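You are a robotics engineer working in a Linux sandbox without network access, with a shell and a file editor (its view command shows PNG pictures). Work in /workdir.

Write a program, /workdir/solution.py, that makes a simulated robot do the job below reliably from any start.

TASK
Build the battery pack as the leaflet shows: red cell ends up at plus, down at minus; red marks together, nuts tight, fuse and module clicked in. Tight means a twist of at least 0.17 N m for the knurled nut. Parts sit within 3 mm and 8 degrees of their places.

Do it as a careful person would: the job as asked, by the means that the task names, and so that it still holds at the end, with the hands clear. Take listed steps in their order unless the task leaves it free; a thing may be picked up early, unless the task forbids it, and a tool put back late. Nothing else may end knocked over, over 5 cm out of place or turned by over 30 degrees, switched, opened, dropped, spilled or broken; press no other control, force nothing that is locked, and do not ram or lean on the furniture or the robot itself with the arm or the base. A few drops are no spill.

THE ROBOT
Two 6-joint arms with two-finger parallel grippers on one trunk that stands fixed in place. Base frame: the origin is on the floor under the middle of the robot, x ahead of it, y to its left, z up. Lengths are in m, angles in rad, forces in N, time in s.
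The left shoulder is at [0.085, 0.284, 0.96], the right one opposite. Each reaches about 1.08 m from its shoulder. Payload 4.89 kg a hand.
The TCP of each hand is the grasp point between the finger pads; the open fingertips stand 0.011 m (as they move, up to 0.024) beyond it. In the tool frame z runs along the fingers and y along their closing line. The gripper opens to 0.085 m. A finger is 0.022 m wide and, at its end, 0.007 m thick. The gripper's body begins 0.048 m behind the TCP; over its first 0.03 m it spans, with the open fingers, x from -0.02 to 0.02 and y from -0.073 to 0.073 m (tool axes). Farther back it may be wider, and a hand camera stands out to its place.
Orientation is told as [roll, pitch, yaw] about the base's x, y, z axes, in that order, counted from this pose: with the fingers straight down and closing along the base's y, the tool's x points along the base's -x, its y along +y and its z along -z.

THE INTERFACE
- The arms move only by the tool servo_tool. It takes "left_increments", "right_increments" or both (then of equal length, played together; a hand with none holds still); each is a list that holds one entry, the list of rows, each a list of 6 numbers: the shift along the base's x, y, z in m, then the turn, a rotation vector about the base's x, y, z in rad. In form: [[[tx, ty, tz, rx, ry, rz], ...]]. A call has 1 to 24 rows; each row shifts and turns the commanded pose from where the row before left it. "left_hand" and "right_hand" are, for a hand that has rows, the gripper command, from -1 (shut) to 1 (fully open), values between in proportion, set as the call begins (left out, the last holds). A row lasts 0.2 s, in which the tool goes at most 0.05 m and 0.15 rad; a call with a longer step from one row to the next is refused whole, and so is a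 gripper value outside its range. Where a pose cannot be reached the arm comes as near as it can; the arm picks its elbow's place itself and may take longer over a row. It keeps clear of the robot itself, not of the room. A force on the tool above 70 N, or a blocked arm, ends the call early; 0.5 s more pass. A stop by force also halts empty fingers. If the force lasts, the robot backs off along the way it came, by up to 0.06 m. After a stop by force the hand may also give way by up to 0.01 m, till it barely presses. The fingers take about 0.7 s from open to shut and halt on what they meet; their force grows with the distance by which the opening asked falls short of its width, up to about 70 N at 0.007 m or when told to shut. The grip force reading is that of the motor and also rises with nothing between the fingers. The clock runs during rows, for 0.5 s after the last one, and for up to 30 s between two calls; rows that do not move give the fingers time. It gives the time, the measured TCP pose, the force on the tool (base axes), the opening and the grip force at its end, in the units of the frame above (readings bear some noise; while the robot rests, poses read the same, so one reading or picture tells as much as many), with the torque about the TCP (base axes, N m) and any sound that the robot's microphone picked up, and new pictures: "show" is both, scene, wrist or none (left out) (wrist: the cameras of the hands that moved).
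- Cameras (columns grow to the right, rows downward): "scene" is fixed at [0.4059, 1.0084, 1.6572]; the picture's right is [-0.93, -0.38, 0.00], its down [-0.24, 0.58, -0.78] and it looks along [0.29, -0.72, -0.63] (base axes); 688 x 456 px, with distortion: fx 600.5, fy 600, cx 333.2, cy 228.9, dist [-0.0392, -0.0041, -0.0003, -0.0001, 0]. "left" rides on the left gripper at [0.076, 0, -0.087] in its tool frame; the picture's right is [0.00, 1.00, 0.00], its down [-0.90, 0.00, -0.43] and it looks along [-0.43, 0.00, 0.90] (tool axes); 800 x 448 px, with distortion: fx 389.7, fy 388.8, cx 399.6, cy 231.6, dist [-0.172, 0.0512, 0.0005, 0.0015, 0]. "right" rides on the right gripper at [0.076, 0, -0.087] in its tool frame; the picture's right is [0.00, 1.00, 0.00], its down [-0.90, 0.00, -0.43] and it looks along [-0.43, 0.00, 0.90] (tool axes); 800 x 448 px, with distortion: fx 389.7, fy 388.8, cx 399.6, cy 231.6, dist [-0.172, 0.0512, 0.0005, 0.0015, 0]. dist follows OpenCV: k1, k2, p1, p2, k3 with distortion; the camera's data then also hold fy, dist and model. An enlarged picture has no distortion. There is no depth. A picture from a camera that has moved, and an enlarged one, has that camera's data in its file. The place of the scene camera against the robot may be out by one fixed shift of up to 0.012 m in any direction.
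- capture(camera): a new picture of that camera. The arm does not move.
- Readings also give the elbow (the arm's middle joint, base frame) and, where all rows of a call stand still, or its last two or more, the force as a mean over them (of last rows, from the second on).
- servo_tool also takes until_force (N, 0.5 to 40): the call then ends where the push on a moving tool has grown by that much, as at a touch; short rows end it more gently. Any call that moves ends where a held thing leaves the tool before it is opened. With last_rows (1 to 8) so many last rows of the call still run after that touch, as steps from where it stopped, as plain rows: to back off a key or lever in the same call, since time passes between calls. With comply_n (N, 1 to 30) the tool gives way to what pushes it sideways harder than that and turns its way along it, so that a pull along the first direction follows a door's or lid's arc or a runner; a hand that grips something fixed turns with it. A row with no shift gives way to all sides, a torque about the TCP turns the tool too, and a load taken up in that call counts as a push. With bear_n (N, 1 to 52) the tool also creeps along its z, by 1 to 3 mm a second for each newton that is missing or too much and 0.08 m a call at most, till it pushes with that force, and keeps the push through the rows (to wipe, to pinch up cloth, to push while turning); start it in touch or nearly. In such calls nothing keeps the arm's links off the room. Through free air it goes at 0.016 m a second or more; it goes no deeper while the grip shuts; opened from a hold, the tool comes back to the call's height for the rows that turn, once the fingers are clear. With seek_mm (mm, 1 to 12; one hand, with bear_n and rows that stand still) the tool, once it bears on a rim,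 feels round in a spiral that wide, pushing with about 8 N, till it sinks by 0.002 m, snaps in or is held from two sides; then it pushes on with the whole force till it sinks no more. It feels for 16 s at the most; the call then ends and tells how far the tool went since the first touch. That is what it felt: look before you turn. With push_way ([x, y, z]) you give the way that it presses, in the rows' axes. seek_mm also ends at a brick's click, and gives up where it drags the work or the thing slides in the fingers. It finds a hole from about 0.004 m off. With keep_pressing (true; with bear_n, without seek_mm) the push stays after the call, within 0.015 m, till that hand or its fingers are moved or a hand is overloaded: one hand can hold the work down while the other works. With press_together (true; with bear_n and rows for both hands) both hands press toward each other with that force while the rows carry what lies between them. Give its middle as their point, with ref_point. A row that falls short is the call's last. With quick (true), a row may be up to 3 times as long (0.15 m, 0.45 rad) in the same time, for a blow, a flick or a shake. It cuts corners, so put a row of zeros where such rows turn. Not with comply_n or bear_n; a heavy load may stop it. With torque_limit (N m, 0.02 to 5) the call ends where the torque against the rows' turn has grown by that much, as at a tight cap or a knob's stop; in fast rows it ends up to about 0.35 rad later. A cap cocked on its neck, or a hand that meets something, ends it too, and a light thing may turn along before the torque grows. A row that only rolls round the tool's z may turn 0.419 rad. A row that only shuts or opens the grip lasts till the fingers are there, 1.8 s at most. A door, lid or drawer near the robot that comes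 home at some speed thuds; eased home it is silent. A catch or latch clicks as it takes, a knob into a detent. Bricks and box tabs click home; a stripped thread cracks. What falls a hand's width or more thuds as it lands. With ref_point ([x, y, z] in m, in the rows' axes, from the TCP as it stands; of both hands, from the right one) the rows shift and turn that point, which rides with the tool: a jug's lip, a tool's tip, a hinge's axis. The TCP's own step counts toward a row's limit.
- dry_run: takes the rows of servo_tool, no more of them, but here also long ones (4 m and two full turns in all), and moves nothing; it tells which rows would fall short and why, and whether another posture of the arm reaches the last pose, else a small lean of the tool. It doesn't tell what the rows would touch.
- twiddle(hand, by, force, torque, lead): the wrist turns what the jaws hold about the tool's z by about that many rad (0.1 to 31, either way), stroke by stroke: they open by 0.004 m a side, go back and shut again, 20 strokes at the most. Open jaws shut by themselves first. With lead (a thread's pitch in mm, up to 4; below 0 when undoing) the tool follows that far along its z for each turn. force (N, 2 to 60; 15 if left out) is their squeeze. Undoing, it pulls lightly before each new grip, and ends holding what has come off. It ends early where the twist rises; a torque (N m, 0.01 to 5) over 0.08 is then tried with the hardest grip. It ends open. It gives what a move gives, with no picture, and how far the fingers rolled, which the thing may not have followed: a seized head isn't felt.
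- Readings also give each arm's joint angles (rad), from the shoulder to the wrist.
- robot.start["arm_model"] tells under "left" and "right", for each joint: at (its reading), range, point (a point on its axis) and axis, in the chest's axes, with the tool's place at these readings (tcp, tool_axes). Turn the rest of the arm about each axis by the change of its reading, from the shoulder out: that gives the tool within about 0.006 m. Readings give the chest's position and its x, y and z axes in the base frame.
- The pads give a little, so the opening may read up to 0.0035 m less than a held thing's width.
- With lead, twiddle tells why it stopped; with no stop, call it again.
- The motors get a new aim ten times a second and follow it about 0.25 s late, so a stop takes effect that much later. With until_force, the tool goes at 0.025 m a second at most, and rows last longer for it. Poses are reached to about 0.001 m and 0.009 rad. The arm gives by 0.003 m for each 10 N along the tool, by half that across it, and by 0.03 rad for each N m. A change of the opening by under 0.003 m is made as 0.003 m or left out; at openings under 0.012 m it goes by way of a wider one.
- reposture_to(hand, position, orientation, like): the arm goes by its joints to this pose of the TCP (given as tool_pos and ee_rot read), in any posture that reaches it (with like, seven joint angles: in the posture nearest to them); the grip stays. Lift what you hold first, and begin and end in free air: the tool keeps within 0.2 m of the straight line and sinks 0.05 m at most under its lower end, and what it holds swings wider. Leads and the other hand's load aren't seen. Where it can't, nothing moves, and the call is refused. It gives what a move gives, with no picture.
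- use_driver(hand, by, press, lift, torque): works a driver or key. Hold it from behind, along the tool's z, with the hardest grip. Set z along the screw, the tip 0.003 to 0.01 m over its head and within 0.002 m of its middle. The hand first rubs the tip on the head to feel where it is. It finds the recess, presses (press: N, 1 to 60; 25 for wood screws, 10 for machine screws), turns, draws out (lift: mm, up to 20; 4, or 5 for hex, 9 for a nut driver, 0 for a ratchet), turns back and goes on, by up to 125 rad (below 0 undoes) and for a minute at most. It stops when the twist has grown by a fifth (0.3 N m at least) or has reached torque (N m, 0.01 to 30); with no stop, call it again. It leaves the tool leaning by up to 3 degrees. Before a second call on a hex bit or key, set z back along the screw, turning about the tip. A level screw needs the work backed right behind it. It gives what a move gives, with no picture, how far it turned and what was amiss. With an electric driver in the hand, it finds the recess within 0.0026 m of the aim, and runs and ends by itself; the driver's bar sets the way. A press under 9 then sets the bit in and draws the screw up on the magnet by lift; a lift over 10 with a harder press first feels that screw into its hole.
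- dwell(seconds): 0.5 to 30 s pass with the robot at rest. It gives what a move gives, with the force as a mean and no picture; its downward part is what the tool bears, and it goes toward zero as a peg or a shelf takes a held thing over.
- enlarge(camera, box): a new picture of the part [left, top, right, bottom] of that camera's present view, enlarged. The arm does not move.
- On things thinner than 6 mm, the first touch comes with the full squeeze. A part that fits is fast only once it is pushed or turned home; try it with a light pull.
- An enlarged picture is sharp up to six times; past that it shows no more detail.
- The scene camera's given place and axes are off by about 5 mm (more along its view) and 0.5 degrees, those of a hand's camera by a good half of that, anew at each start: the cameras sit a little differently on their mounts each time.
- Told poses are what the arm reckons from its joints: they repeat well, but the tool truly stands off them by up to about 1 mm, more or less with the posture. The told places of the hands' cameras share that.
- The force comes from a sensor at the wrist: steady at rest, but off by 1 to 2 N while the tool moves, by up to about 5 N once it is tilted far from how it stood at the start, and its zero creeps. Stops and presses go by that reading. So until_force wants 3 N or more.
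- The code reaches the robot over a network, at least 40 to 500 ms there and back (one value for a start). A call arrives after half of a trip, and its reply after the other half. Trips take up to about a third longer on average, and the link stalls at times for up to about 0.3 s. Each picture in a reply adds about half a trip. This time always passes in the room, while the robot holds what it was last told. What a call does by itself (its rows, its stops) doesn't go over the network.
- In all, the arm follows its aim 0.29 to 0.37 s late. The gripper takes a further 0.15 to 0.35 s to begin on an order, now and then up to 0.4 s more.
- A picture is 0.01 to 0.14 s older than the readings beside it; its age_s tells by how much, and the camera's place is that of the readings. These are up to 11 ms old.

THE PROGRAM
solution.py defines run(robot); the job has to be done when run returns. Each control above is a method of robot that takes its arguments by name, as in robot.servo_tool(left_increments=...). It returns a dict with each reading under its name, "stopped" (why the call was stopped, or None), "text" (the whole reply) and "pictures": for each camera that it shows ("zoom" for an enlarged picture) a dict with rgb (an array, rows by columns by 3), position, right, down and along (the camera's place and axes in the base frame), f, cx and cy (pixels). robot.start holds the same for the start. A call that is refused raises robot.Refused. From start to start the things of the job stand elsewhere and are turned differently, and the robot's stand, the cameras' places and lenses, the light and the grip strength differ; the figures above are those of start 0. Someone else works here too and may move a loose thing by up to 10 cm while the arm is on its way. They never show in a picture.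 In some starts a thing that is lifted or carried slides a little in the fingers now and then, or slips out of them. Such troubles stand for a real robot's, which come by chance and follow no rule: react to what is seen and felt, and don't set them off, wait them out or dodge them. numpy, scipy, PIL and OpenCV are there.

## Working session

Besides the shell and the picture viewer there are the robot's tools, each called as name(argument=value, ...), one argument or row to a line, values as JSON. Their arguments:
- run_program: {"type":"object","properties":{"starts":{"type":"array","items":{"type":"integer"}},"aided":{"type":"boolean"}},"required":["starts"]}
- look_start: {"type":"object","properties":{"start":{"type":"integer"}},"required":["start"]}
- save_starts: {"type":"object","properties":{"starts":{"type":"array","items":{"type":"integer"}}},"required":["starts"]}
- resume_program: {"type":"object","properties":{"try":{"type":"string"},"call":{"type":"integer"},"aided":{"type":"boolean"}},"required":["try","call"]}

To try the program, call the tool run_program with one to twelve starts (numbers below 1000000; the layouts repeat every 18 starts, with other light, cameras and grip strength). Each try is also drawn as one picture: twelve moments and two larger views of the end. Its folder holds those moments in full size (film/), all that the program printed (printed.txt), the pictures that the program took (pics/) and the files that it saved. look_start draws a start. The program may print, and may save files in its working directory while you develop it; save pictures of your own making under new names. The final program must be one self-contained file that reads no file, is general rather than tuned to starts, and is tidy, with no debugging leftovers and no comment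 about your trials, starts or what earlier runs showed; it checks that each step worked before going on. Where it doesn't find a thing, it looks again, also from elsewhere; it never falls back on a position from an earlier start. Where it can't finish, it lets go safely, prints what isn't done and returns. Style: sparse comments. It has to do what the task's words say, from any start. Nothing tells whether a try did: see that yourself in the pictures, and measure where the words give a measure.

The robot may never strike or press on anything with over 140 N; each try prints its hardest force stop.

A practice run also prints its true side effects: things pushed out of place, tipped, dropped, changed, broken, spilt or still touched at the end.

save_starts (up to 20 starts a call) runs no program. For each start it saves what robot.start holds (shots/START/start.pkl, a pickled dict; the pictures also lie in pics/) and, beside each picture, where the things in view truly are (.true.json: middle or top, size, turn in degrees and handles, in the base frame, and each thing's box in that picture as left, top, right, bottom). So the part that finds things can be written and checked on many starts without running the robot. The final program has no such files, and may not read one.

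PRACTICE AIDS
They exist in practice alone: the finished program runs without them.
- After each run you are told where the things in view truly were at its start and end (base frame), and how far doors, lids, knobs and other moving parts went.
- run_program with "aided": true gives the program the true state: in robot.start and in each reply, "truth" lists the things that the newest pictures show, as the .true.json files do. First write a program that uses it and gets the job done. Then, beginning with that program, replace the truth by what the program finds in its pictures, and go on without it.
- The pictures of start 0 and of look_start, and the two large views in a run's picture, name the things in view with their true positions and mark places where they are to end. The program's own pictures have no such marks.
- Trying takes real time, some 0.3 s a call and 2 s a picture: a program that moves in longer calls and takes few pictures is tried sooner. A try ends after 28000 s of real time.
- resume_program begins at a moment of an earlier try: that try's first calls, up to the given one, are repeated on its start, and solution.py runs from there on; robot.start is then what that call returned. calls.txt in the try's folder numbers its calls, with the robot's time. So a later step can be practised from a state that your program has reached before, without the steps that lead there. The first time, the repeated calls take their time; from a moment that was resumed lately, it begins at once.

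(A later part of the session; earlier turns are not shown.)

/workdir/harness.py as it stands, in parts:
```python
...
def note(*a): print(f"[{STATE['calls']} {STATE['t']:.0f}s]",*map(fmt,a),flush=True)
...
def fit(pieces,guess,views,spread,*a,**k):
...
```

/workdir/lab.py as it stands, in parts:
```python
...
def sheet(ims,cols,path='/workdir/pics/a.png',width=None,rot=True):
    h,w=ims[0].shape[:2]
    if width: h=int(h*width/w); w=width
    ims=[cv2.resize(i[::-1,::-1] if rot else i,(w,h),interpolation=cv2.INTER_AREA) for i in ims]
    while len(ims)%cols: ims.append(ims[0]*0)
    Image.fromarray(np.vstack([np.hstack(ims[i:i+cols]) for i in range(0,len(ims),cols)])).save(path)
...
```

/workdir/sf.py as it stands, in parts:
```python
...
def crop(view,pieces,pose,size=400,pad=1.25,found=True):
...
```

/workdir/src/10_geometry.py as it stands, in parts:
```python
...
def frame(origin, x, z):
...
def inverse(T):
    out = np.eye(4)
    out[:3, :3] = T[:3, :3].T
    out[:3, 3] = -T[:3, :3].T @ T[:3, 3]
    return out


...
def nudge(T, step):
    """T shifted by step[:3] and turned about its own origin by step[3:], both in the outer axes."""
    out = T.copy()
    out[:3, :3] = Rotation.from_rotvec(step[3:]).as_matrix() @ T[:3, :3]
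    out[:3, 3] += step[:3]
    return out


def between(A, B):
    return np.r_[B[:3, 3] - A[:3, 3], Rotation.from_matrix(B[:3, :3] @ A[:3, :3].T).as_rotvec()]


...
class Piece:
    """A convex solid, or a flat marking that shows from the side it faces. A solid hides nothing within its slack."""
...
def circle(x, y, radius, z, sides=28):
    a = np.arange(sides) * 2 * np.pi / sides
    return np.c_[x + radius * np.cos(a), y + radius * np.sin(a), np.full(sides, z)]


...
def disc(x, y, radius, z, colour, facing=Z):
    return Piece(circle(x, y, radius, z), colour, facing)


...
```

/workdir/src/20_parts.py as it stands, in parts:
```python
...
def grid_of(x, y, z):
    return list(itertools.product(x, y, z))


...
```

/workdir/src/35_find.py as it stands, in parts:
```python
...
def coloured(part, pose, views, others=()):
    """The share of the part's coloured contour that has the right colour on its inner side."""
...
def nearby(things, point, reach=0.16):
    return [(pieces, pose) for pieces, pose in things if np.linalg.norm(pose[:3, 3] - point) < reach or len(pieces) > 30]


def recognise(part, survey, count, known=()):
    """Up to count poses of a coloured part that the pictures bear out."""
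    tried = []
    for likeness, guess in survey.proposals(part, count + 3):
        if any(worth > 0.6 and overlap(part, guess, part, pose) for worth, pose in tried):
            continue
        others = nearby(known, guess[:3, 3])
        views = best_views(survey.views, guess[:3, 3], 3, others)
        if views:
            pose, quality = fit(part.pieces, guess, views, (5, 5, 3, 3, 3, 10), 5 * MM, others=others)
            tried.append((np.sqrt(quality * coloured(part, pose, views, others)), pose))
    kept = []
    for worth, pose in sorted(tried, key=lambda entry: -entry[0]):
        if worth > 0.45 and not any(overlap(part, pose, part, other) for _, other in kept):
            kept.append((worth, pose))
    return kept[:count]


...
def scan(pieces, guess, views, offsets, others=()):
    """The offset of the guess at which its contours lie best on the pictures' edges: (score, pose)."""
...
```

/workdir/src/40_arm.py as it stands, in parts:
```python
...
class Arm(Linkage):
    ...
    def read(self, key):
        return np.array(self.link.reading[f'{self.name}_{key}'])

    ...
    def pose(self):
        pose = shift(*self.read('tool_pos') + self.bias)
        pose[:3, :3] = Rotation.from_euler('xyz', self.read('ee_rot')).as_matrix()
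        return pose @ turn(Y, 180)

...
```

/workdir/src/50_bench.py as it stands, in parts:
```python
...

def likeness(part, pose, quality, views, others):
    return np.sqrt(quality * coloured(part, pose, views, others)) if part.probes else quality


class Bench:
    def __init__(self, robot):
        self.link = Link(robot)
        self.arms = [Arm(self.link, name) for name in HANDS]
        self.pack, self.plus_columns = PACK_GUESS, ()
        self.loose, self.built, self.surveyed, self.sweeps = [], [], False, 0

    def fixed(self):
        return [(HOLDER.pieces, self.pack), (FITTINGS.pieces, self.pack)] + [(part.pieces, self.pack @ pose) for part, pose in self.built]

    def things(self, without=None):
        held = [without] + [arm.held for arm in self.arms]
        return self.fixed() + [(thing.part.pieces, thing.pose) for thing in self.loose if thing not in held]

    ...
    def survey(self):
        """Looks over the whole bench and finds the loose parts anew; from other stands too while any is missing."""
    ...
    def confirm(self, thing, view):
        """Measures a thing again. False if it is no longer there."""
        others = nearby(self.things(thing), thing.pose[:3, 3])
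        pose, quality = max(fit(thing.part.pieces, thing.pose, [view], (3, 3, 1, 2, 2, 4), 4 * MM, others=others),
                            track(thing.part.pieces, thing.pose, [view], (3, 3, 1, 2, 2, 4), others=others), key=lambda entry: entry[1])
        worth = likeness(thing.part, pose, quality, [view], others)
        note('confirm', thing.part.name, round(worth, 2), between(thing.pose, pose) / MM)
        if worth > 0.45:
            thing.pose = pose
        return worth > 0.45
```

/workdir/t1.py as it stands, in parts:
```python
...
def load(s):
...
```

View /workdir/pics/a.png

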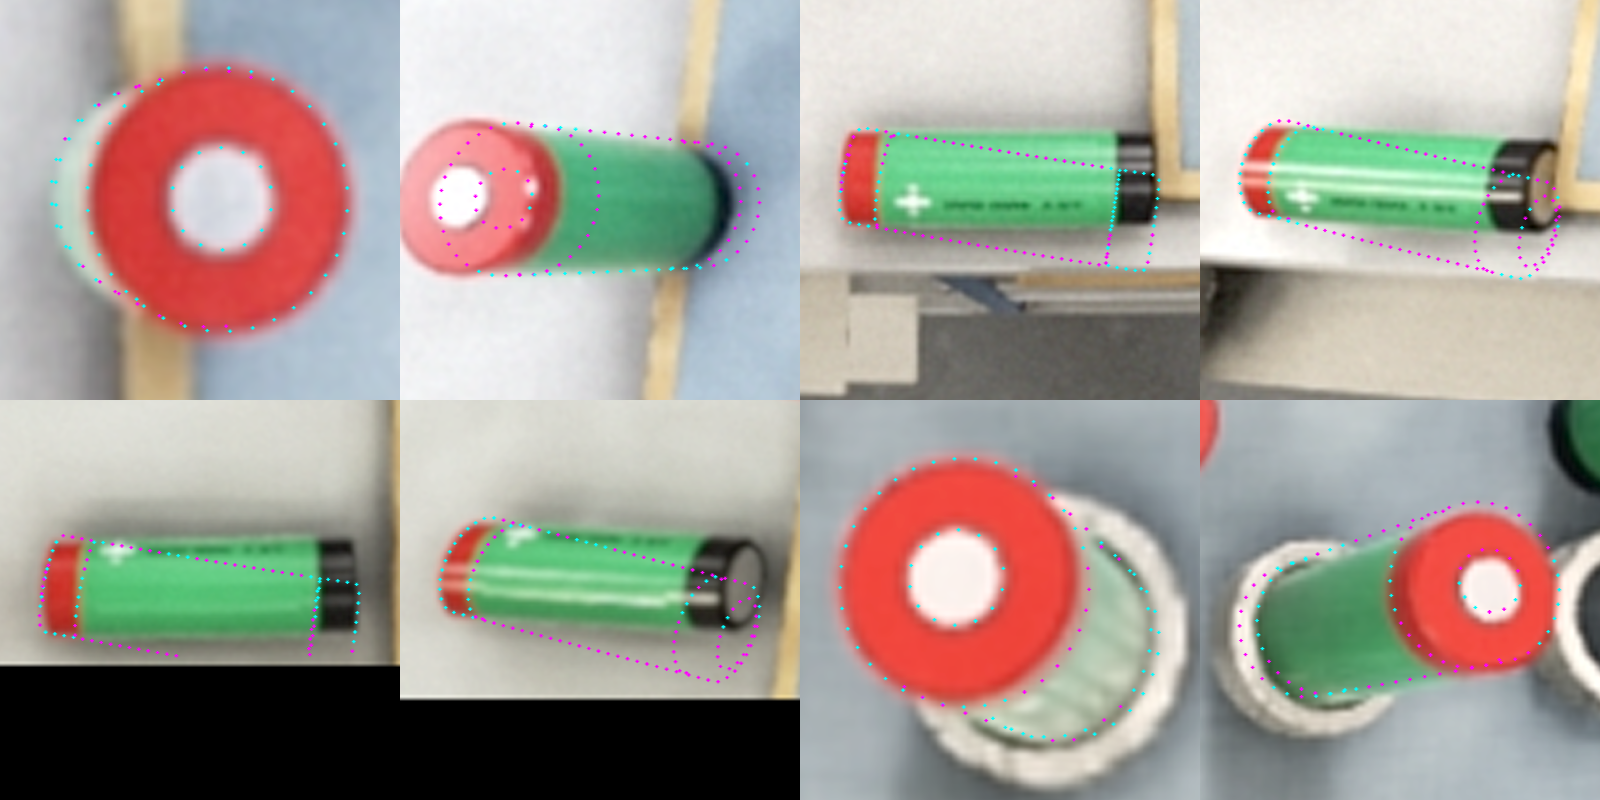

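```bash
cd /workdir && python3 - <<'E'
p='src/35_find.py'; s=open(p).read()
s=s.replace('''            pose, quality = fit(part.pieces, guess, views, (5, 5, 3, 3, 3, 10), 5 * MM, others=others)
            tried.append((np.sqrt(quality * coloured(part, pose, views, others)), pose))
''','''            tried.append(search(part, guess, views, (-10, -5, 0, 5, 10), others))
''')
s=s.replace("    for likeness, guess in survey.proposals","    for _, guess in survey.proposals")
s=s.replace('''def recognise(part''','''def likeness(part, pose, quality, views, others):
    return np.sqrt(quality * coloured(part, pose, views, others)) if part.probes else quality


def search(part, guess, views, rises, others):
    """The best fit near a guess that may be off by a centimetre, by some turn and by these heights: (likeness, pose)."""
    spread = 3, 3, 3 if len(views) > 1 else 1, 3, 3, 5
    offsets = np.array(grid_of(np.arange(-9, 9.1), np.arange(-9, 9.1), rises)) * MM
    yaws = [0] if part.round and abs(guess[2, 2]) > 0.99 else np.arange(-4, 5) * (0.025 if part.radius > 0.05 else 0.06)
    scanned = [scan(part.pieces, nudge(guess, np.r_[np.zeros(5), yaw]), views, offsets, others) for yaw in yaws]
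    fits = [fit(part.pieces, start, views, spread, reach * MM, others=others)
            for start, reach in ((guess, 4.5), (max(scanned, key=lambda entry: entry[0])[1], 2.5))]
    return max(((likeness(part, pose, quality, views, others), pose) for pose, quality in fits), key=lambda entry: entry[0])


def recognise(part''')
open(p,'w').write(s)
p='src/50_bench.py'; s=open(p).read()
s=s.replace('''def likeness(part, pose, quality, views, others):
    return np.sqrt(quality * coloured(part, pose, views, others)) if part.probes else quality


''','')
a=s.index("        others = nearby(self.things(thing), thing.pose[:3, 3])\n        pose, quality = max("); b=s.index("        note('confirm'")
s=s[:a]+"        worth, pose = search(thing.part, thing.pose, [view], [0], nearby(self.things(thing), thing.pose[:3, 3]))\n"+s[b:]
open(p,'w').write(s)
E
(python3 tsurvey.py 0 2 3 4 5 6 > /tmp/a.txt 2>&1 &  python3 tsurvey.py 8 9 12 13 16 17 > /tmp/b.txt 2>&1; wait); cat /tmp/a.txt /tmp/b.txt | sed 's/spots.* \([0-9]*+[0-9]*s\)/\1/'
```

```text
0 missing ['nut'] worst {'plate': 0.95, 'spacer': 0.83, 'guard': 0.76, 'cell': 0.74, 'fuse': 0.91, 'module': 0.87} off [] 11+6s
2 missing [] worst {'plate': 0.94, 'spacer': 0.87, 'guard': 0.77, 'cell': 0.72, 'fuse': 0.91, 'module': 0.91} off [] 10+3s
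3 missing ['nut'] worst {'plate': 0.96, 'spacer': 0.85, 'guard': 0.77, 'cell': 0.72, 'fuse': 0.77, 'module': 0.93} off [] 9+6s
4 missing [] worst {'plate': 0.91, 'spacer': 0.7, 'guard': 0.79, 'cell': 0.71, 'fuse': 0.84, 'module': 0.88} off [] 10+3s
5 missing ['nut'] worst {'plate': 0.92, 'spacer': 0.82, 'guard': 0.73, 'cell': 0.71, 'fuse': 0.81, 'module': 0.89} off [] 9+6s
6 missing ['nut'] worst {'plate': 0.93, 'spacer': 0.73, 'guard': 0.74, 'cell': 0.74, 'fuse': 0.87, 'module': 0.85} off [] 10+6s
8 missing ['sleeve'] worst {'plate': 0.91, 'spacer': 0.75, 'guard': 0.7, 'cell': 0.6, 'fuse': 0.88, 'module': 0.73} off [] 11+6s
9 missing [] worst {'plate': 0.94, 'spacer': 0.73, 'guard': 0.72, 'cell': 0.71, 'fuse': 0.92, 'module': 0.84} off [] 10+4s
12 missing [] worst {'plate': 0.91, 'spacer': 0.68, 'guard': 0.72, 'cell': 0.75, 'fuse': 0.9, 'module': 0.9} off [] 9+3s
13 missing ['sleeve'] worst {'plate': 0.9, 'spacer': 0.79, 'guard': 0.72, 'cell': 0.69, 'fuse': 0.95, 'module': 0.9} off [] 10+6s
16 missing ['nut'] worst {'plate': 0.97, 'spacer': 0.78, 'guard': 0.79, 'cell': 0.75, 'fuse': 0.71, 'module': 0.82} off [] 9+6s
17 missing ['nut'] worst {'plate': 0.95, 'spacer': 0.86, 'guard': 0.72, 'cell': 0.76, 'fuse': 0.91, 'module': 0.83} off [] 9+5s
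```

run_program(
  starts=[9],
)

```text
start 9: the program ran to its end; ended at 923 s after 343 calls; force stops 0; side effects: none; picture: runs/016_start9/film.png
truly, at the start (base frame, m): battery cell middle [0.65, 0.29, 0.785], turned -115.0 degrees; battery cell middle [0.65, 0.235, 0.785], turned -90.0 degrees; battery cell middle [0.65, 0.18, 0.785], turned -65.0 degrees; battery cell middle [0.618, 0.028, 0.785], turned 158.0 degrees; battery cell middle [0.71, 0.29, 0.785], turned -90.0 degrees; battery cell middle [0.71, 0.235, 0.785], turned -65.0 degrees; battery cell middle [0.71, 0.18, 0.785], turned -115.0 degrees; battery cell middle [0.702, 0.085, 0.785], turned -45.0 degrees; nylon sleeve middle [0.807, 0.277, 0.763], turned 59.0 degrees; side guard middle [0.861, -0.195, 0.788], turned -90.0 degrees; nylon sleeve middle [0.697, 0.337, 0.763], turned -147.0 degrees; side guard middle [0.861, -0.325, 0.788], turned -90.0 degrees; cell spacer middle [0.785, -0.26, 0.768], turned -90.0 degrees; contact plate middle [0.668, -0.26, 0.768], turned -90.0 degrees; knurled nut middle [0.607, 0.237, 0.756], turned 159.0 degrees; knurled nut middle [0.779, 0.346, 0.756], turned -70.0 degrees
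truly, at the end (base frame, m): battery cell middle [0.65, 0.235, 0.785], turned -90.0 degrees; battery cell middle [0.65, 0.18, 0.785], turned -65.0 degrees; battery cell middle [0.618, 0.028, 0.785], turned 158.0 degrees; battery cell middle [0.71, 0.235, 0.785], turned -65.0 degrees; battery cell middle [0.71, 0.18, 0.785], turned -115.0 degrees; battery cell middle [0.702, 0.085, 0.785], turned -45.0 degrees; nylon sleeve middle [0.781, -0.098, 0.791], turned 28.0 degrees; side guard middle [0.741, -0.03, 0.789], turned -90.0 degrees; cell spacer middle [0.781, -0.031, 0.814], turned -90.0 degrees; contact plate middle [0.781, -0.03, 0.834], turned -90.0 degrees; knurled nut middle [0.781, 0.038, 0.837], turned -78.0 degrees; knurled nut middle [0.781, -0.098, 0.835], turned -54.0 degrees; blade fuse middle [0.781, -0.008, 0.854], turned 89.0 degrees; balance module middle [0.781, -0.044, 0.859], turned 90.0 degrees; cell holder middle [0.781, -0.03, 0.793], turned -90.0 degrees; battery project board middle [0.795, -0.03, 0.753], turned -90.0 degrees
 steady 0.78 [ 0.4  0.  -0.  -0.5 -1.5  0.5] slid 0.81 [  0.4   0.   -0.3  -0.5 -77.9   0.4]
[291 823s] pack 0.87 [ 0.   1.2 -0.1 -0.2  0.   2.9]
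[291 823s] aligned [ 0.1 -0.1 -0.1  0.1  0.8  2.3]
[292 826s] sunk True 1.60 [ 0.4 -0.3  7.8 -0.9 -7.8 -0.8] [0.  0.7 1. ] [-1.1  0.4 -0.4]
[293 828s] push [  0.3  -0.4   7.7   0.  -12.8  -0.3] [-2.   1.7 12.6] 
[294 838s] seek [  1.6  -0.7   6.8   7.8   1.1 -19.8] it sank and bears again, or is held from two sides; the comm
[297 841s] pack 0.90 [ 0.9  0.4 -0.1 -0.1 -0.   1.2]
[297 841s] seated 0.22 [-0.  -0.   9.5 -0.4 -1.3  0.1]
[300 849s] press touch [ 0.  -0.3  7.7 -2.  -2.  -0. ] [ 0.5 -0.4  0.4]
[301 850s] pressed [ 0.1 -2.5  5.7 -9.  -7.  -0. ] [-2.7 -3.6 16.7] None
[303 852s] pack 0.87 [ 0.9  0.4  0.  -0.1 -0.   2. ]
[303 852s] seated 0.57 [-0.   0.   5.8 -0.7 -0.6  0.4]
[303 852s] CHECKPOINT 
[303 852s] plan module 0.8231,0.1652,0.7557/90/55 11.16 ((left 60 48 0.00) (left 60 48 0.00)) 0.8499,0.1694,0.7552/90/90
[305 856s] confirm module 0.87 [ -0.2   0.5   0.    5.4  -2.7 -15.7]
[308 864s] closed 34.10 59.4 [ 0.6  0.2 -1. ]
[311 868s]   steady 0.60 [ 0.8  0.7 -0.1 -0.2  1.4  0.1] slid 0.69 [ -0.    0.4   1.    0.  -79.3   0. ]
[314 874s] set down [-0.  -0.   1.1 -0.9  1.7  0.8]
[317 878s] confirm module 0.88 [ 0.   0.6 -0.1 -3.5  0.   0.2]
[317 878s] plan module 0.8499,0.1700,0.7563/90/90 1.54 ((left 30 48 0.00) (left 30 40 6.90)) False
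[319 880s] confirm module 0.88 [ 0.2  0.3  0.   2.8  0.9 -1.5]
[322 887s] closed 34.10 58.4 [ 1.   1.  -0.6]
[325 894s]   steady 0.69 [-0.7 -0.7  0.2  0.   2.4 -0. ] slid 0.50 [ -3.8  -0.4   7.9  -0.  -79.4   0. ]
[326 894s] pack 0.91 [ 1.3  0.7 -0.  -0.1 -0.   1.2]
[330 901s]   steady 0.72 [ 0.   0.   0.1  0.  -1.7  0.1] slid 0.39 [  -2.4    0.4    2.4   -0.1 -314.6   -0.5]
[331 901s] pack 0.90 [ 1.   0.5  0.  -0.1 -0.   2.2]
[333 906s] aligned [-0.4  0.3 -0.  -1.1 -6.2  4.8]
[334 908s] sunk False 6.93 [ 0.4 -0.6  9.2  1.1  0.2 -4.8] [-1.   1.4  6.1] [-0.8  0.2 -0.3]
[337 911s] pack 0.87 [ 0.9  0.7 -0.  -0.1 -0.   1.7]
[337 911s] seated 0.08 [ 0.   0.  15.2  0.2  0.   0. ]
[340 919s] press touch [-0.4  0.1 11.1  0.   2.  -2. ] [ 0.   0.3 -0.1]
[341 920s] pressed [-0.1 -0.6  8.8 -3.  -3.  -0. ] [-0.8 -0.6 13.5] None
[343 922s] pack 0.83 [ 0.9  0.5  0.  -0.  -0.   1.6]
[343 922s] seated 0.16 [-0.   0.  13.4 -0.1 -0.6 -0.1]
[343 922s] CHECKPOINT 
[343 922s] REAL {'servo_tool': [232, 626, 652], 'capture': [84, 71, 0], 'enlarge': [21, 30, 0], 'twiddle': [6, 697, 270]} cpu 42
```

```bash
cd /workdir
grep -v "steady\|CHECKPOINT\|spot\|calibr" runs/016_start9/printed.txt | sed -n '/plan spacer/,/plan fuse/p' | cut -c1-330
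```

```text
[91 180s] plan spacer 0.7842,-0.2609,0.7583/1/-0 1.32 ((right 0 26 0.00) (right 0 18 0.00)) False
[94 189s] confirm spacer 0.90 [ 0.4  0.3 -0.3 -0.6  8.3  1. ]
[97 198s] closed 12.00 56.2 [1.4 0.  1.2]
[101 202s] pack 0.83 [ 0.5 -0.5 -0.   0.  -0.   0.2]
[106 209s] pack 0.81 [ 0.5 -0.6 -0.   0.  -0.   0.4]
[107 213s] aligned [ 0.2  0.1  0.3 -1.9  3.8  4.2]
[108 216s] sunk False 0.00 [-0.2 -0.1  0.7  0.9 -2.7 -4.2] [-1.4 -0.1  5.7] [-1.   0.7  0.2]
[111 220s] pack 0.84 [ 0.4 -0.6 -0.   0.   0.   0.5]
[111 220s] seated 0.83 [ 0.  -0.   0.6 -1.   1.8 -4.2]
[111 220s] plan guard at x 40 0.8606,-0.3252,0.7863/1/-0 0.40 ((right 0 17 0.00) (right 0 9 0.00)) False
[113 227s] confirm guard 0.85 [  1.   -0.1  -0.1  14.3 -11.5  10.5]
[116 234s] closed 3.10 70.1 [-1.8  0.4  1.1]
[121 244s] pack 0.51 [ 0.4 -0.9  0.   0.   0.   0.3]
[126 251s] pack 0.49 [ 0.6 -0.8 -0.   0.  -0.   0.6]
[127 254s] aligned [-0.2  0.1 -0.4  0.3  2.3  2.4]
[128 257s] sunk False 0.00 [ 0.1 -0.1 -0.6  4.7 -2.3 -1.4] [-0.1 -1.4  5.2] [1.8 1.8 0.1]
[131 261s] pack 0.51 [ 0.6 -0.4 -0.   0.   0.   0.4]
[131 261s] seated 0.99 [ 0.   0.  -0.9  2.6  4.9  3. ]
[134 269s] press touch [-0.1  0.2 -0.4 -3.  -2.   2.2] [ 0.5 -0.9  4.5]
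[135 270s] pressed [ 0.3  0.3 -0.6 -2.  -5.   2.2] [ 1.  -0.7  9. ] None
[137 272s] pack 0.44 [ 0.5 -0.9 -0.   0.  -0.   0.3]
[137 272s] seated 0.39 [ -0.1   0.   -0.7  -1.2 -15.4  -3.4]
[137 272s] plan guard at x -40 0.8607,-0.1956,0.7861/1/0 0.35 ((right 0 17 0.00) (right 0 9 0.00)) False
[139 275s] confirm guard 0.84 [  1.   -0.   -0.  -10.8   0.1  -3.6]
[142 283s] closed 3.10 70.1 [-2.4  0.6  1.5]
[146 288s] pack 0.65 [-0.5 -0.6  0.   0.  -0.  -0.1]
[151 295s] pack 0.39 [-0.4 -0.7  0.   0.  -0.  -0.1]
[153 300s] aligned [ 0.2  0.1  0.4  4.8 -2.9  2.6]
[154 302s] sunk False 0.00 [ 1.1  0.4 -0.8  2.2 -2.1 -4.6] [ 0.2 -2.   5.6] [2.5 0.9 0.4]
[157 306s] pack 0.37 [-0.2 -0.8  0.  -0.  -0.  -0.1]
[157 306s] seated 0.97 [ 0.  -0.  -1.4  2.4  6.1  0.9]
[160 315s] press touch [ 0.6 -0.5 -0.1 -0.  -4.  -1.8] [ 0.4 -0.4  1.3]
[161 316s] pressed [ 1.  -0.5 -0.5 -0.  -7.  -1.8] [ 0.5 -1.9  9.6] None
[163 318s] pack 0.29 [-0.5 -0.9  0.   0.  -0.  -0. ]
[163 318s] seated 1.00 [-0.  -0.1 -2.4 16.3 -4.4  0.4]
[163 318s] plan contact plate 0.6672,-0.2608,0.7571/0/-0 0.29 ((right 0 42 0.00) (right 0 34 0.00)) False
[165 321s] confirm plate 0.97 [0.1 0.2 0.3 0.7 5.3 1.1]
[168 329s] closed 28.10 60.0 [-0.8 -0.4  0.5]
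[171 334s] pack 0.00 [-1.8 -1.8  0.   0.   0.   0. ]
[175 341s] pack 0.00 [-1.8 -1.8  0.   0.   0.   0. ]
[175 341s] aligned [-0.  -0.1 -0.2 -1.9  2.2  5. ]
[176 344s] sunk False 0.00 [ 0.  -0.1  0.4 -0.1 -2.2 -7. ] [-0.6 -0.5  6.4] [-1.3  1.3  0.3]
[179 349s] pack 0.00 [-1.8 -1.8  0.   0.   0.   0. ]
[179 349s] seated 0.94 [ 0.4  0.   0.   0.5  0.4 -3.1]
[179 349s] plan nut at y 68 0.6068,0.2368,0.7555/0/0 0.18 ((left 0 37 0.00) (left 0 29 0.00)) False
[181 352s] confirm nut 0.78 [-0.3 -0.   0.   1.2 -2.1 -0.2]
[184 360s] closed 22.30 51.7 [ 0.2 -0.1  0.7]
[189 370s] pack 0.91 [ 0.5  0.4  0.   0.   0.  -1.1]
[194 377s] pack 0.91 [ 0.6  0.4  0.2  0.  -0.  -1.8]
[196 382s] aligned [-0.6  0.   0.4  3.9  2.6  4.5]
[197 384s] on stud [ 0.4  0.2  5.5 -2.5 -1.1 -2.5] [ 0.5 -0.5  0.7]
[198 450s] twiddle [    2.5    -1.5     8.1  -125.9   109.3 -2256.6] None fingers rolled: 17.977 | strokes: 7
[199 490s] twiddle [  3.7  -2.4  12.1  38.7 -36.3 549.6] the grip shut on nothing fingers rolled: 4.381 | strokes: 3
[200 492s] twiddle [  3.7  -2.4  12.1  38.7 -36.3 549.6] the jaws are shut, and hold nothing fingers rolled: 0.0 | strokes: 0
[203 496s] pack 0.91 [-0.6  0.1 -0.   0.  -0.1 -2.5]
[203 496s] seated 0.69 [-0.   0.   3.1 -0.4 -0.3  0. ]
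[206 503s] press touch [-0.4 -0.2  2.   2.   0.  -0. ] [-0.1  0.1  1.2]
[207 505s] pressed [-0.4 -0.2  2.   2.  -2.   0. ] [-2.3  1.5 13.3] None
[209 506s] pack 0.93 [-0.4  0.3  0.   0.  -0.  -2.1]
[209 506s] seated 0.64 [-0.  -0.   3.6  0.3 -0.3 -0. ]
[209 506s] plan nut at y -68 0.7783,0.3450,0.7551/0/0 0.65 ((left 0 37 0.00) (left 0 29 0.60)) False
[211 510s] confirm nut 0.74 [-0.1  0.   0.  -0.1 -4.7  0.1]
[214 519s] closed 22.30 45.2 [0.3 0.2 0.4]
[218 524s] pack 0.97 [ 0.1 -0.   0.1 -0.   0.  -2.2]
[223 531s] pack 0.97 [ 0.3  0.1  0.1 -0.   0.  -4.1]
[225 536s] aligned [ 0.4  0.1  0.3  2.9 -3.3  0.7]
[226 538s] on stud [ 0.3  0.3  6.6 -1.9  0.3 -0.9] [-0.6  0.3  1.4]
[227 606s] twiddle [    1.1     0.4     6.7   -10.8   112.5 -1567.2] None fingers rolled: 17.279 | strokes: 7
[228 674s] twiddle [    1.2     0.      5.2    -8.6   113.2 -1564.1] None fingers rolled: 15.708 | strokes: 6
[229 699s] twiddle [   0.9    0.3    4.9  -10.9    1.3 -162.9] the twist at the wrist rose to the torque asked for fingers rolled: 2.199 | strokes: 3
[232 702s] pack 0.91 [ 0.9  0.5  0.   0.  -0.   3.3]
[232 702s] seated 0.56 [ 0.  -0.   0.1 -0.9  1.  -0. ]
[232 702s] plan fuse 0.6869,-0.1293,0.7541/90/-153 1.31 ((left 30 43 0.00) (left 30 35 1.60)) False
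```

View /workdir/runs/016_start9/film.png

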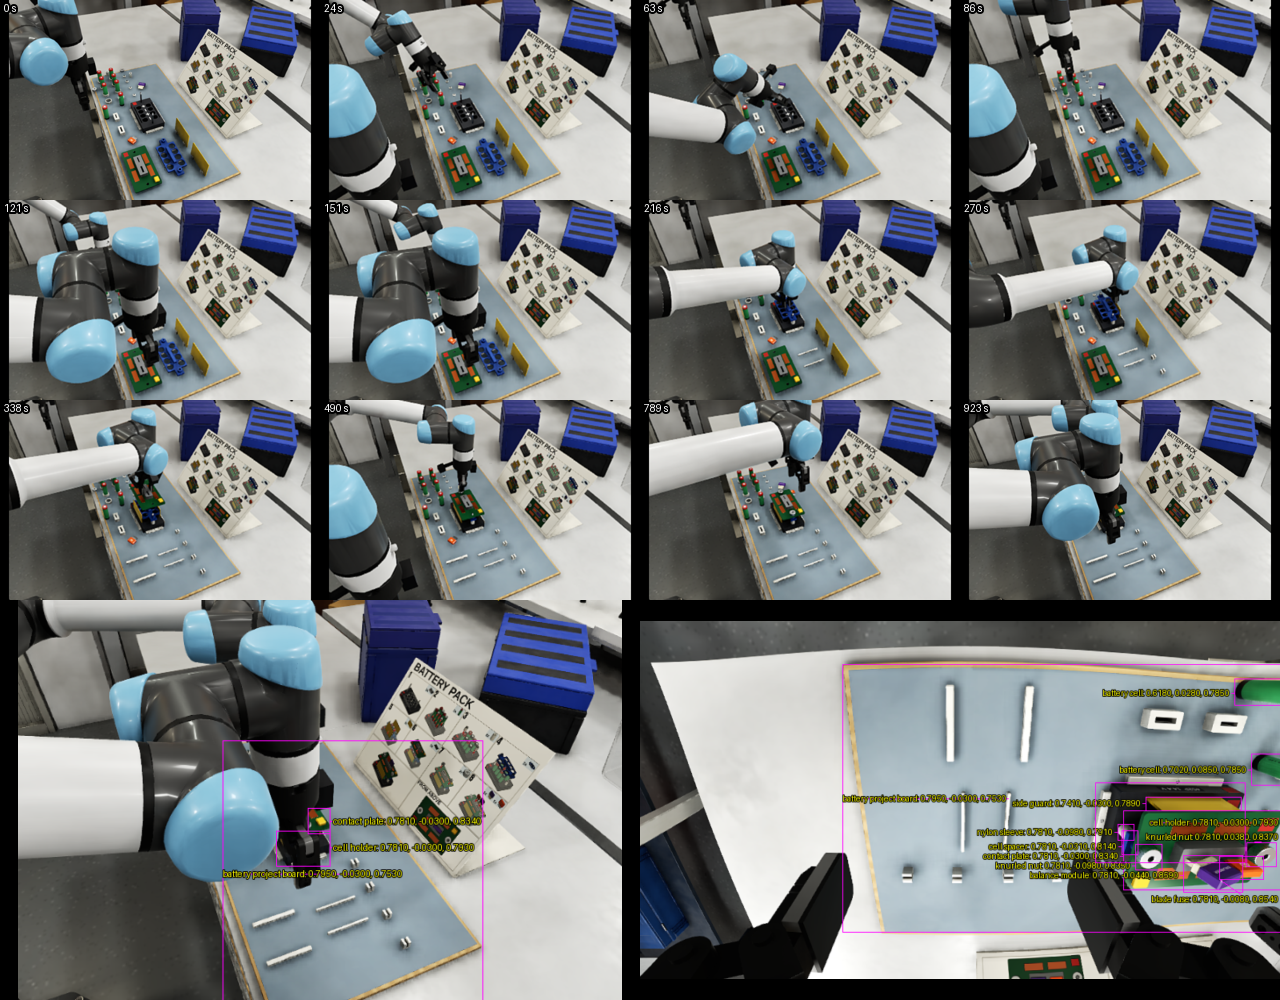

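```bash
cd /workdir && grep "steady" runs/016_start9/printed.txt | cut -c1-150 | tail -16; ls runs/016_start9/fits | grep "_z_" | tr '\n' ' '; python3 sf.py -s260 $(ls runs/016_start9/fits/*_z_{nut,fuse,module}.pkl) 
```

```text
[125 251s]   steady 0.90 [ 0.4 -0.3  0.   3.  -0.8  0.7] slid 0.91 [ 0.4 -0.3  0.   3.2 -0.8  0.9]
[145 288s]   steady 0.82 [-0.6 -0.7 -0.3 -0.5 -5.8  2.9] slid 0.83 [-0.6 -0.5 -0.3 -4.6 -5.8 -0. ]
[150 295s]   steady 0.86 [ 0.1 -0.3 -0.1  0.5 -1.   3.3] slid 0.80 [ -4.1  -0.4   4.4   0.4 -70.8   1.2]
[171 334s]   steady 0.94 [-0.3 -0.2  0.  -0.6 -0.6  2.4] slid 0.95 [-0.4 -0.1  0.2  0.6  4.6  1.4]
[175 341s]   steady 0.95 [-0.  -0.1 -0.2  0.3  1.8  0.3] slid 0.95 [-0.  -0.1 -0.2  0.6  5.2  0.8]
[188 370s]   steady 0.72 [-0.8 -0.4 -0.1  0.1 -1.4 -0. ] slid 0.83 [ -0.8  -0.4  -0.1  -0.  -79.9  -0. ]
[193 377s]   steady 0.82 [-0.4 -0.  -0.1  0.1 -1.6 -0. ] slid 0.86 [ 0.7 -0.  -1.6 -0.1 -0.5  0. ]
[217 524s]   steady 0.69 [-1.4 -0.4 -0.5 -0.2 -1.7  0. ] slid 0.88 [ -0.6  -0.4  -1.6   0.1 -78.8   0. ]
[222 531s]   steady 0.86 [0.4 0.4 0.  0.1 0.5 0.1] slid 0.88 [-0.7  0.4  1.5  0.1 -1.1 -0. ]
[241 725s]   steady 0.71 [ 1.2 -0.7  0.   0.  -1.4 -0. ] slid 0.39 [  -1.7   -0.4    3.6    0.  -315.    -0.1]
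[246 732s]   steady 0.81 [ 0.   0.   0.1  0.  -1.7 -0. ] slid 0.79 [  0.1   0.   -0.2   0.2 -77.7  -0.4]
[286 818s]   steady 0.67 [-0.4 -0.3  0.1 -0.3 -1.   0.2] slid 0.42 [ -3.1  -0.4   5.9   0.  -80.8   0. ]
[290 823s]   steady 0.78 [ 0.4  0.  -0.  -0.5 -1.5  0.5] slid 0.81 [  0.4   0.   -0.3  -0.5 -77.9   0.4]
[311 868s]   steady 0.60 [ 0.8  0.7 -0.1 -0.2  1.4  0.1] slid 0.69 [ -0.    0.4   1.    0.  -79.3   0. ]
[325 894s]   steady 0.69 [-0.7 -0.7  0.2  0.   2.4 -0. ] slid 0.50 [ -3.8  -0.4   7.9  -0.  -79.4   0. ]
[330 901s]   steady 0.72 [ 0.   0.   0.1  0.  -1.7  0.1] slid 0.39 [  -2.4    0.4    2.4   -0.1 -314.6   -0.5]
0061_z_sleeve.pkl 0066_z_sleeve.pkl 0081_z_sleeve.pkl 0086_z_sleeve.pkl 0101_z_spacer.pkl 0106_z_spacer.pkl 0121_z_guard.pkl 0126_z_guard.pkl 0146_z_guard.pkl 0151_z_guard.pkl 0189_z_nut.pkl 0194_z_nut.pkl 0218_z_nut.pkl 0223_z_nut.pkl 0242_z_fuse.pkl 0247_z_fuse.pkl 0287_z_fuse.pkl 0291_z_fuse.pkl 0312_z_module.pkl 0326_z_module.pkl 0331_z_module.pkl 0189_z_nut.pkl 0 [0. 0. 0. 0. 0. 0.]
0194_z_nut.pkl 0 [0. 0. 0. 0. 0. 0.]
0218_z_nut.pkl 0 [0. 0. 0. 0. 0. 0.]
0223_z_nut.pkl 0 [0. 0. 0. 0. 0. 0.]
0242_z_fuse.pkl 0 [0. 0. 0. 0. 0. 0.]
0247_z_fuse.pkl 0 [0. 0. 0. 0. 0. 0.]
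0287_z_fuse.pkl 0 [0. 0. 0. 0. 0. 0.]
0291_z_fuse.pkl 0 [0. 0. 0. 0. 0. 0.]
0312_z_module.pkl 0 [0. 0. 0. 0. 0. 0.]
0326_z_module.pkl 0 [0. 0. 0. 0. 0. 0.]
0331_z_module.pkl 0 [0. 0. 0. 0. 0. 0.]
```

View /workdir/pics/a.png

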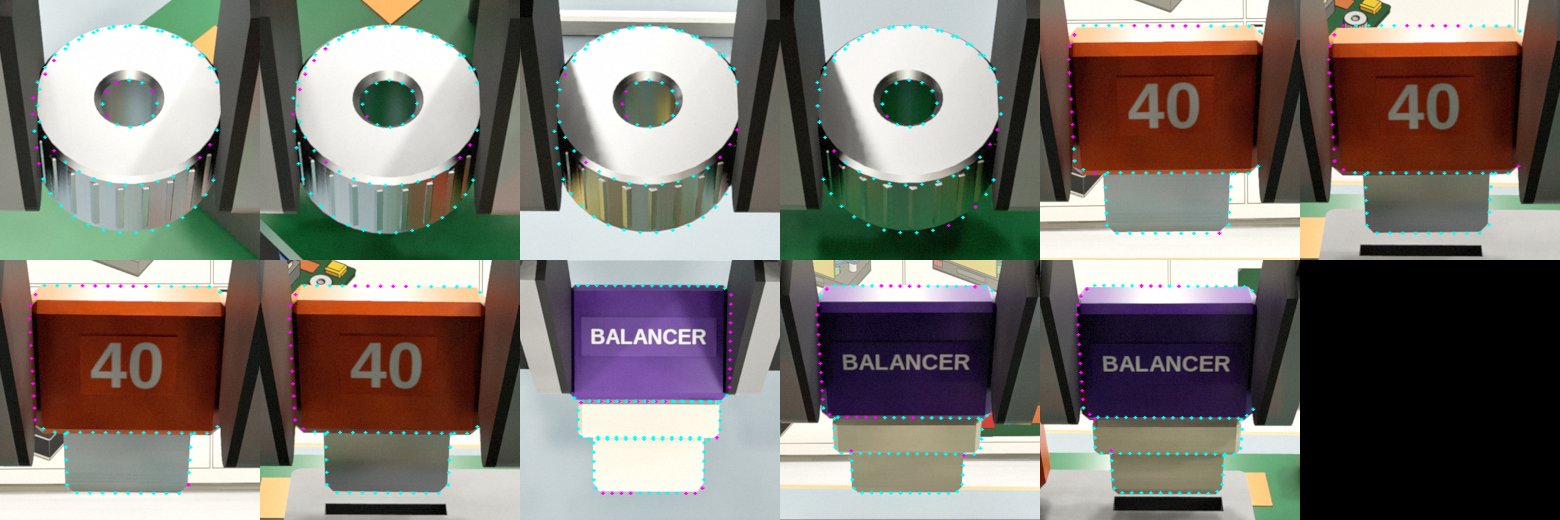

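```bash
cd /workdir && grep -v "steady\|CHECKPOINT\|spot\|calibr" runs/016_start9/printed.txt | sed -n '/plan fuse/,/plan module/p' | cut -c1-230 | head -30; sed -n '196,200p;247,252p' runs/016_start9/calls.txt | cut -c1-200
```

```text
[232 702s] plan fuse 0.6869,-0.1293,0.7541/90/-153 1.31 ((left 30 43 0.00) (left 30 35 1.60)) False
[234 708s] confirm fuse 0.64 [ 0.3  0.3  0.  -1.7 -0.  13.8]
[237 716s] closed 29.30 59.6 [-0.2  1.   2.5]
[242 725s] pack 0.84 [ 0.4  0.7 -0.  -0.1 -0.   1.7]
[247 732s] pack 0.84 [ 0.6  0.6 -0.1 -0.2  0.   2.6]
[249 737s] aligned [ 0.3  0.4 -0.3 -5.   0.9  3.5]
[250 739s] sunk True 1.60 [-0.5 -0.3  8.9  5.  -7.9 -1.4] [0.  1.  1.6] [-0.5  0.5  0. ]
[251 740s] push [-0.4 -0.4  8.9  7.6 -8.  -1.9] [-1.6  1.6  9.5] 
[252 747s] seek [ -1.9   0.8   8.7  -9.2 -28.1  30. ] it sank and bears again, or is held from two sides; the comm
fuse: the fuse does not go in
[278 794s] survey ((cell 0.6175,0.0274,0.7840/0/0) (cell 0.6492,0.2342,0.7845/0/0) (cell 0.7013,0.0844,0.7839/0/0) (cell 0.6497,0.2893,0.7843/0/0) (cell 0.7098,0.1798,0.7843/0/0) (cell 0.6497,0.1795,0.7844/0/0) (cell 0.7096,0.2347
[278 794s] plan fuse 0.8590,0.0992,0.7540/90/91 1.22 ((left 30 43 0.00) (left 30 35 1.60)) False
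[280 802s] confirm fuse 0.89 [ 0.1  0.2  0.   1.8 -0.1  1.8]
[283 810s] closed 28.80 59.3 [ 1.3  1.5 -0.3]
[287 818s] pack 0.87 [ 0.   1.2  0.  -0.1  0.   1.8]
[291 823s] pack 0.87 [ 0.   1.2 -0.1 -0.2  0.   2.9]
[291 823s] aligned [ 0.1 -0.1 -0.1  0.1  0.8  2.3]
[292 826s] sunk True 1.60 [ 0.4 -0.3  7.8 -0.9 -7.8 -0.8] [0.  0.7 1. ] [-1.1  0.4 -0.4]
[293 828s] push [  0.3  -0.4   7.7   0.  -12.8  -0.3] [-2.   1.7 12.6] 
[294 838s] seek [  1.6  -0.7   6.8   7.8   1.1 -19.8] it sank and bears again, or is held from two sides; the comm
[297 841s] pack 0.90 [ 0.9  0.4 -0.1 -0.1 -0.   1.2]
[297 841s] seated 0.22 [-0.  -0.   9.5 -0.4 -1.3  0.1]
[300 849s] press touch [ 0.  -0.3  7.7 -2.  -2.  -0. ] [ 0.5 -0.4  0.4]
[301 850s] pressed [ 0.1 -2.5  5.7 -9.  -7.  -0. ] [-2.7 -3.6 16.7] None
[303 852s] pack 0.87 [ 0.9  0.4  0.  -0.1 -0.   2. ]
[303 852s] seated 0.57 [-0.   0.   5.8 -0.7 -0.6  0.4]
[303 852s] plan module 0.8231,0.1652,0.7557/90/55 11.16 ((left 60 48 0.00) (left 60 48 0.00)) 0.8499,0.1694,0.7552/90/90
196 381.7 s servo_tool
197 383.5 s servo_tool
198 450.1 s twiddle
199 490.0 s twiddle
200 492.4 s twiddle
247 733.4 s enlarge
248 735.1 s servo_tool
249 736.7 s servo_tool
250 738.7 s servo_tool
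251 740.1 s servo_tool
252 747.4 s servo_tool
```

```bash
cd /workdir && cat > t19.py <<'E'
from lab import *
from sf import crop
import inspect
np.set_printoptions(precision=1)
def nut(R=11.5,h=6,top=10.6,hb=5.2,cs=4.3,br=3.2,bz=4.9):
    body=Piece(np.vstack([circle(0,0,r,z) for r,z in((top,-h),(R,-hb),(R,hb),(top,h))]),'any')
    return [body,disc(0,0,top,h,'any'),disc(0,0,cs,h,'any')]
def sleeve(R=7.5,h=13,top=6.7,hb=12.2,cs=3.9):
    body=Piece(np.vstack([circle(0,0,r,z) for r,z in((top,-h),(R,-hb),(R,hb),(top,h))]),'any')
    return [body,disc(0,0,top,h,'any'),disc(0,0,cs,h,'any')]
ims=[]
for name,b,n in(('nut',nut,(189,194,218,223)),('sleeve',sleeve,(61,66,81,86))):
    dims={k:v.default for k,v in inspect.signature(b).parameters.items()}; items=[]
    for k in n:
        _,_,pose,vs,spread,ar,_,_=pickle.load(open(f'runs/016_start9/fits/{k:04d}_z_{name}.pkl','rb'))
        tool=vs[0].blockers[0][1]; print(np.degrees(np.arccos(abs(pose[:3,2]@tool[:3,2]))).round(1),end=' ')
        p=frame(pose[:3,3],X,-tool[:3,2])
        p,q=fit(b(**dims),p,vs,(1.5,.5,1.5,.1,.1,.1),1.5*MM,tool[:3,:3]); items.append((vs,p))
        p2,q2=fit(b(**dims),p,vs,(1.5,.5,1.5,1,10,1),1.0*MM,tool[:3,:3])
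        print(round(q,2),round(q2,2),between(inverse(tool)@p,inverse(tool)@p2)/MM,(inverse(tool)@p)[:3,3]/MM,(inverse(tool)@vs[0].pose)[:3,3]/MM)
    ims+=[crop(vs[0],b(**dims),p,400,1.1) for vs,p in items[::2]]
sheet(ims,4)
E
python3 t19.py
```

```text
4.5 0.81 0.95 [  0.    0.   -0.1  -0.  -18.6  -0. ] [-0.5 -0.4 20.3] [ 75.2   0.4 -86.4]
4.6 0.73 0.86 [ -0.1   0.   -0.2   0.  -23.5   0. ] [-0.8 -0.4 20.2] [ 75.3   0.8 -87.4]
4.4 0.86 0.91 [ -0.    0.   -0.    0.1 -17.7  -0. ] [-0.  -0.4 18.6] [ 75.1   0.7 -87.3]
4.4 0.92 0.93 [ -0.    0.   -0.    0.1 -10.6   0. ] [ 0.3  0.  18.6] [ 75.1   0.9 -86.7]
0.3 0.83 0.87 [ 0.   0.  -0.  -0.2  6.4  0. ] [ 0.3 -0.4 21.5] [ 75.7   0.8 -87. ]
0.3 0.87 0.88 [ 0.   0.  -0.1 -0.2  1.6  0. ] [ 0.6 -0.7 21.3] [ 75.9   0.2 -86.7]
14.7 0.46 0.49 [  0.1   0.    0.1   0.2 -12.1  -0. ] [ 2.1 -0.3 24.6] [ 75.5   0.6 -86.6]
14.6 0.48 0.49 [ 0.1  0.   0.1  0.2 -1.8 -0. ] [ 2.4 -0.3 24.6] [ 76.3   0.6 -86.8]
```

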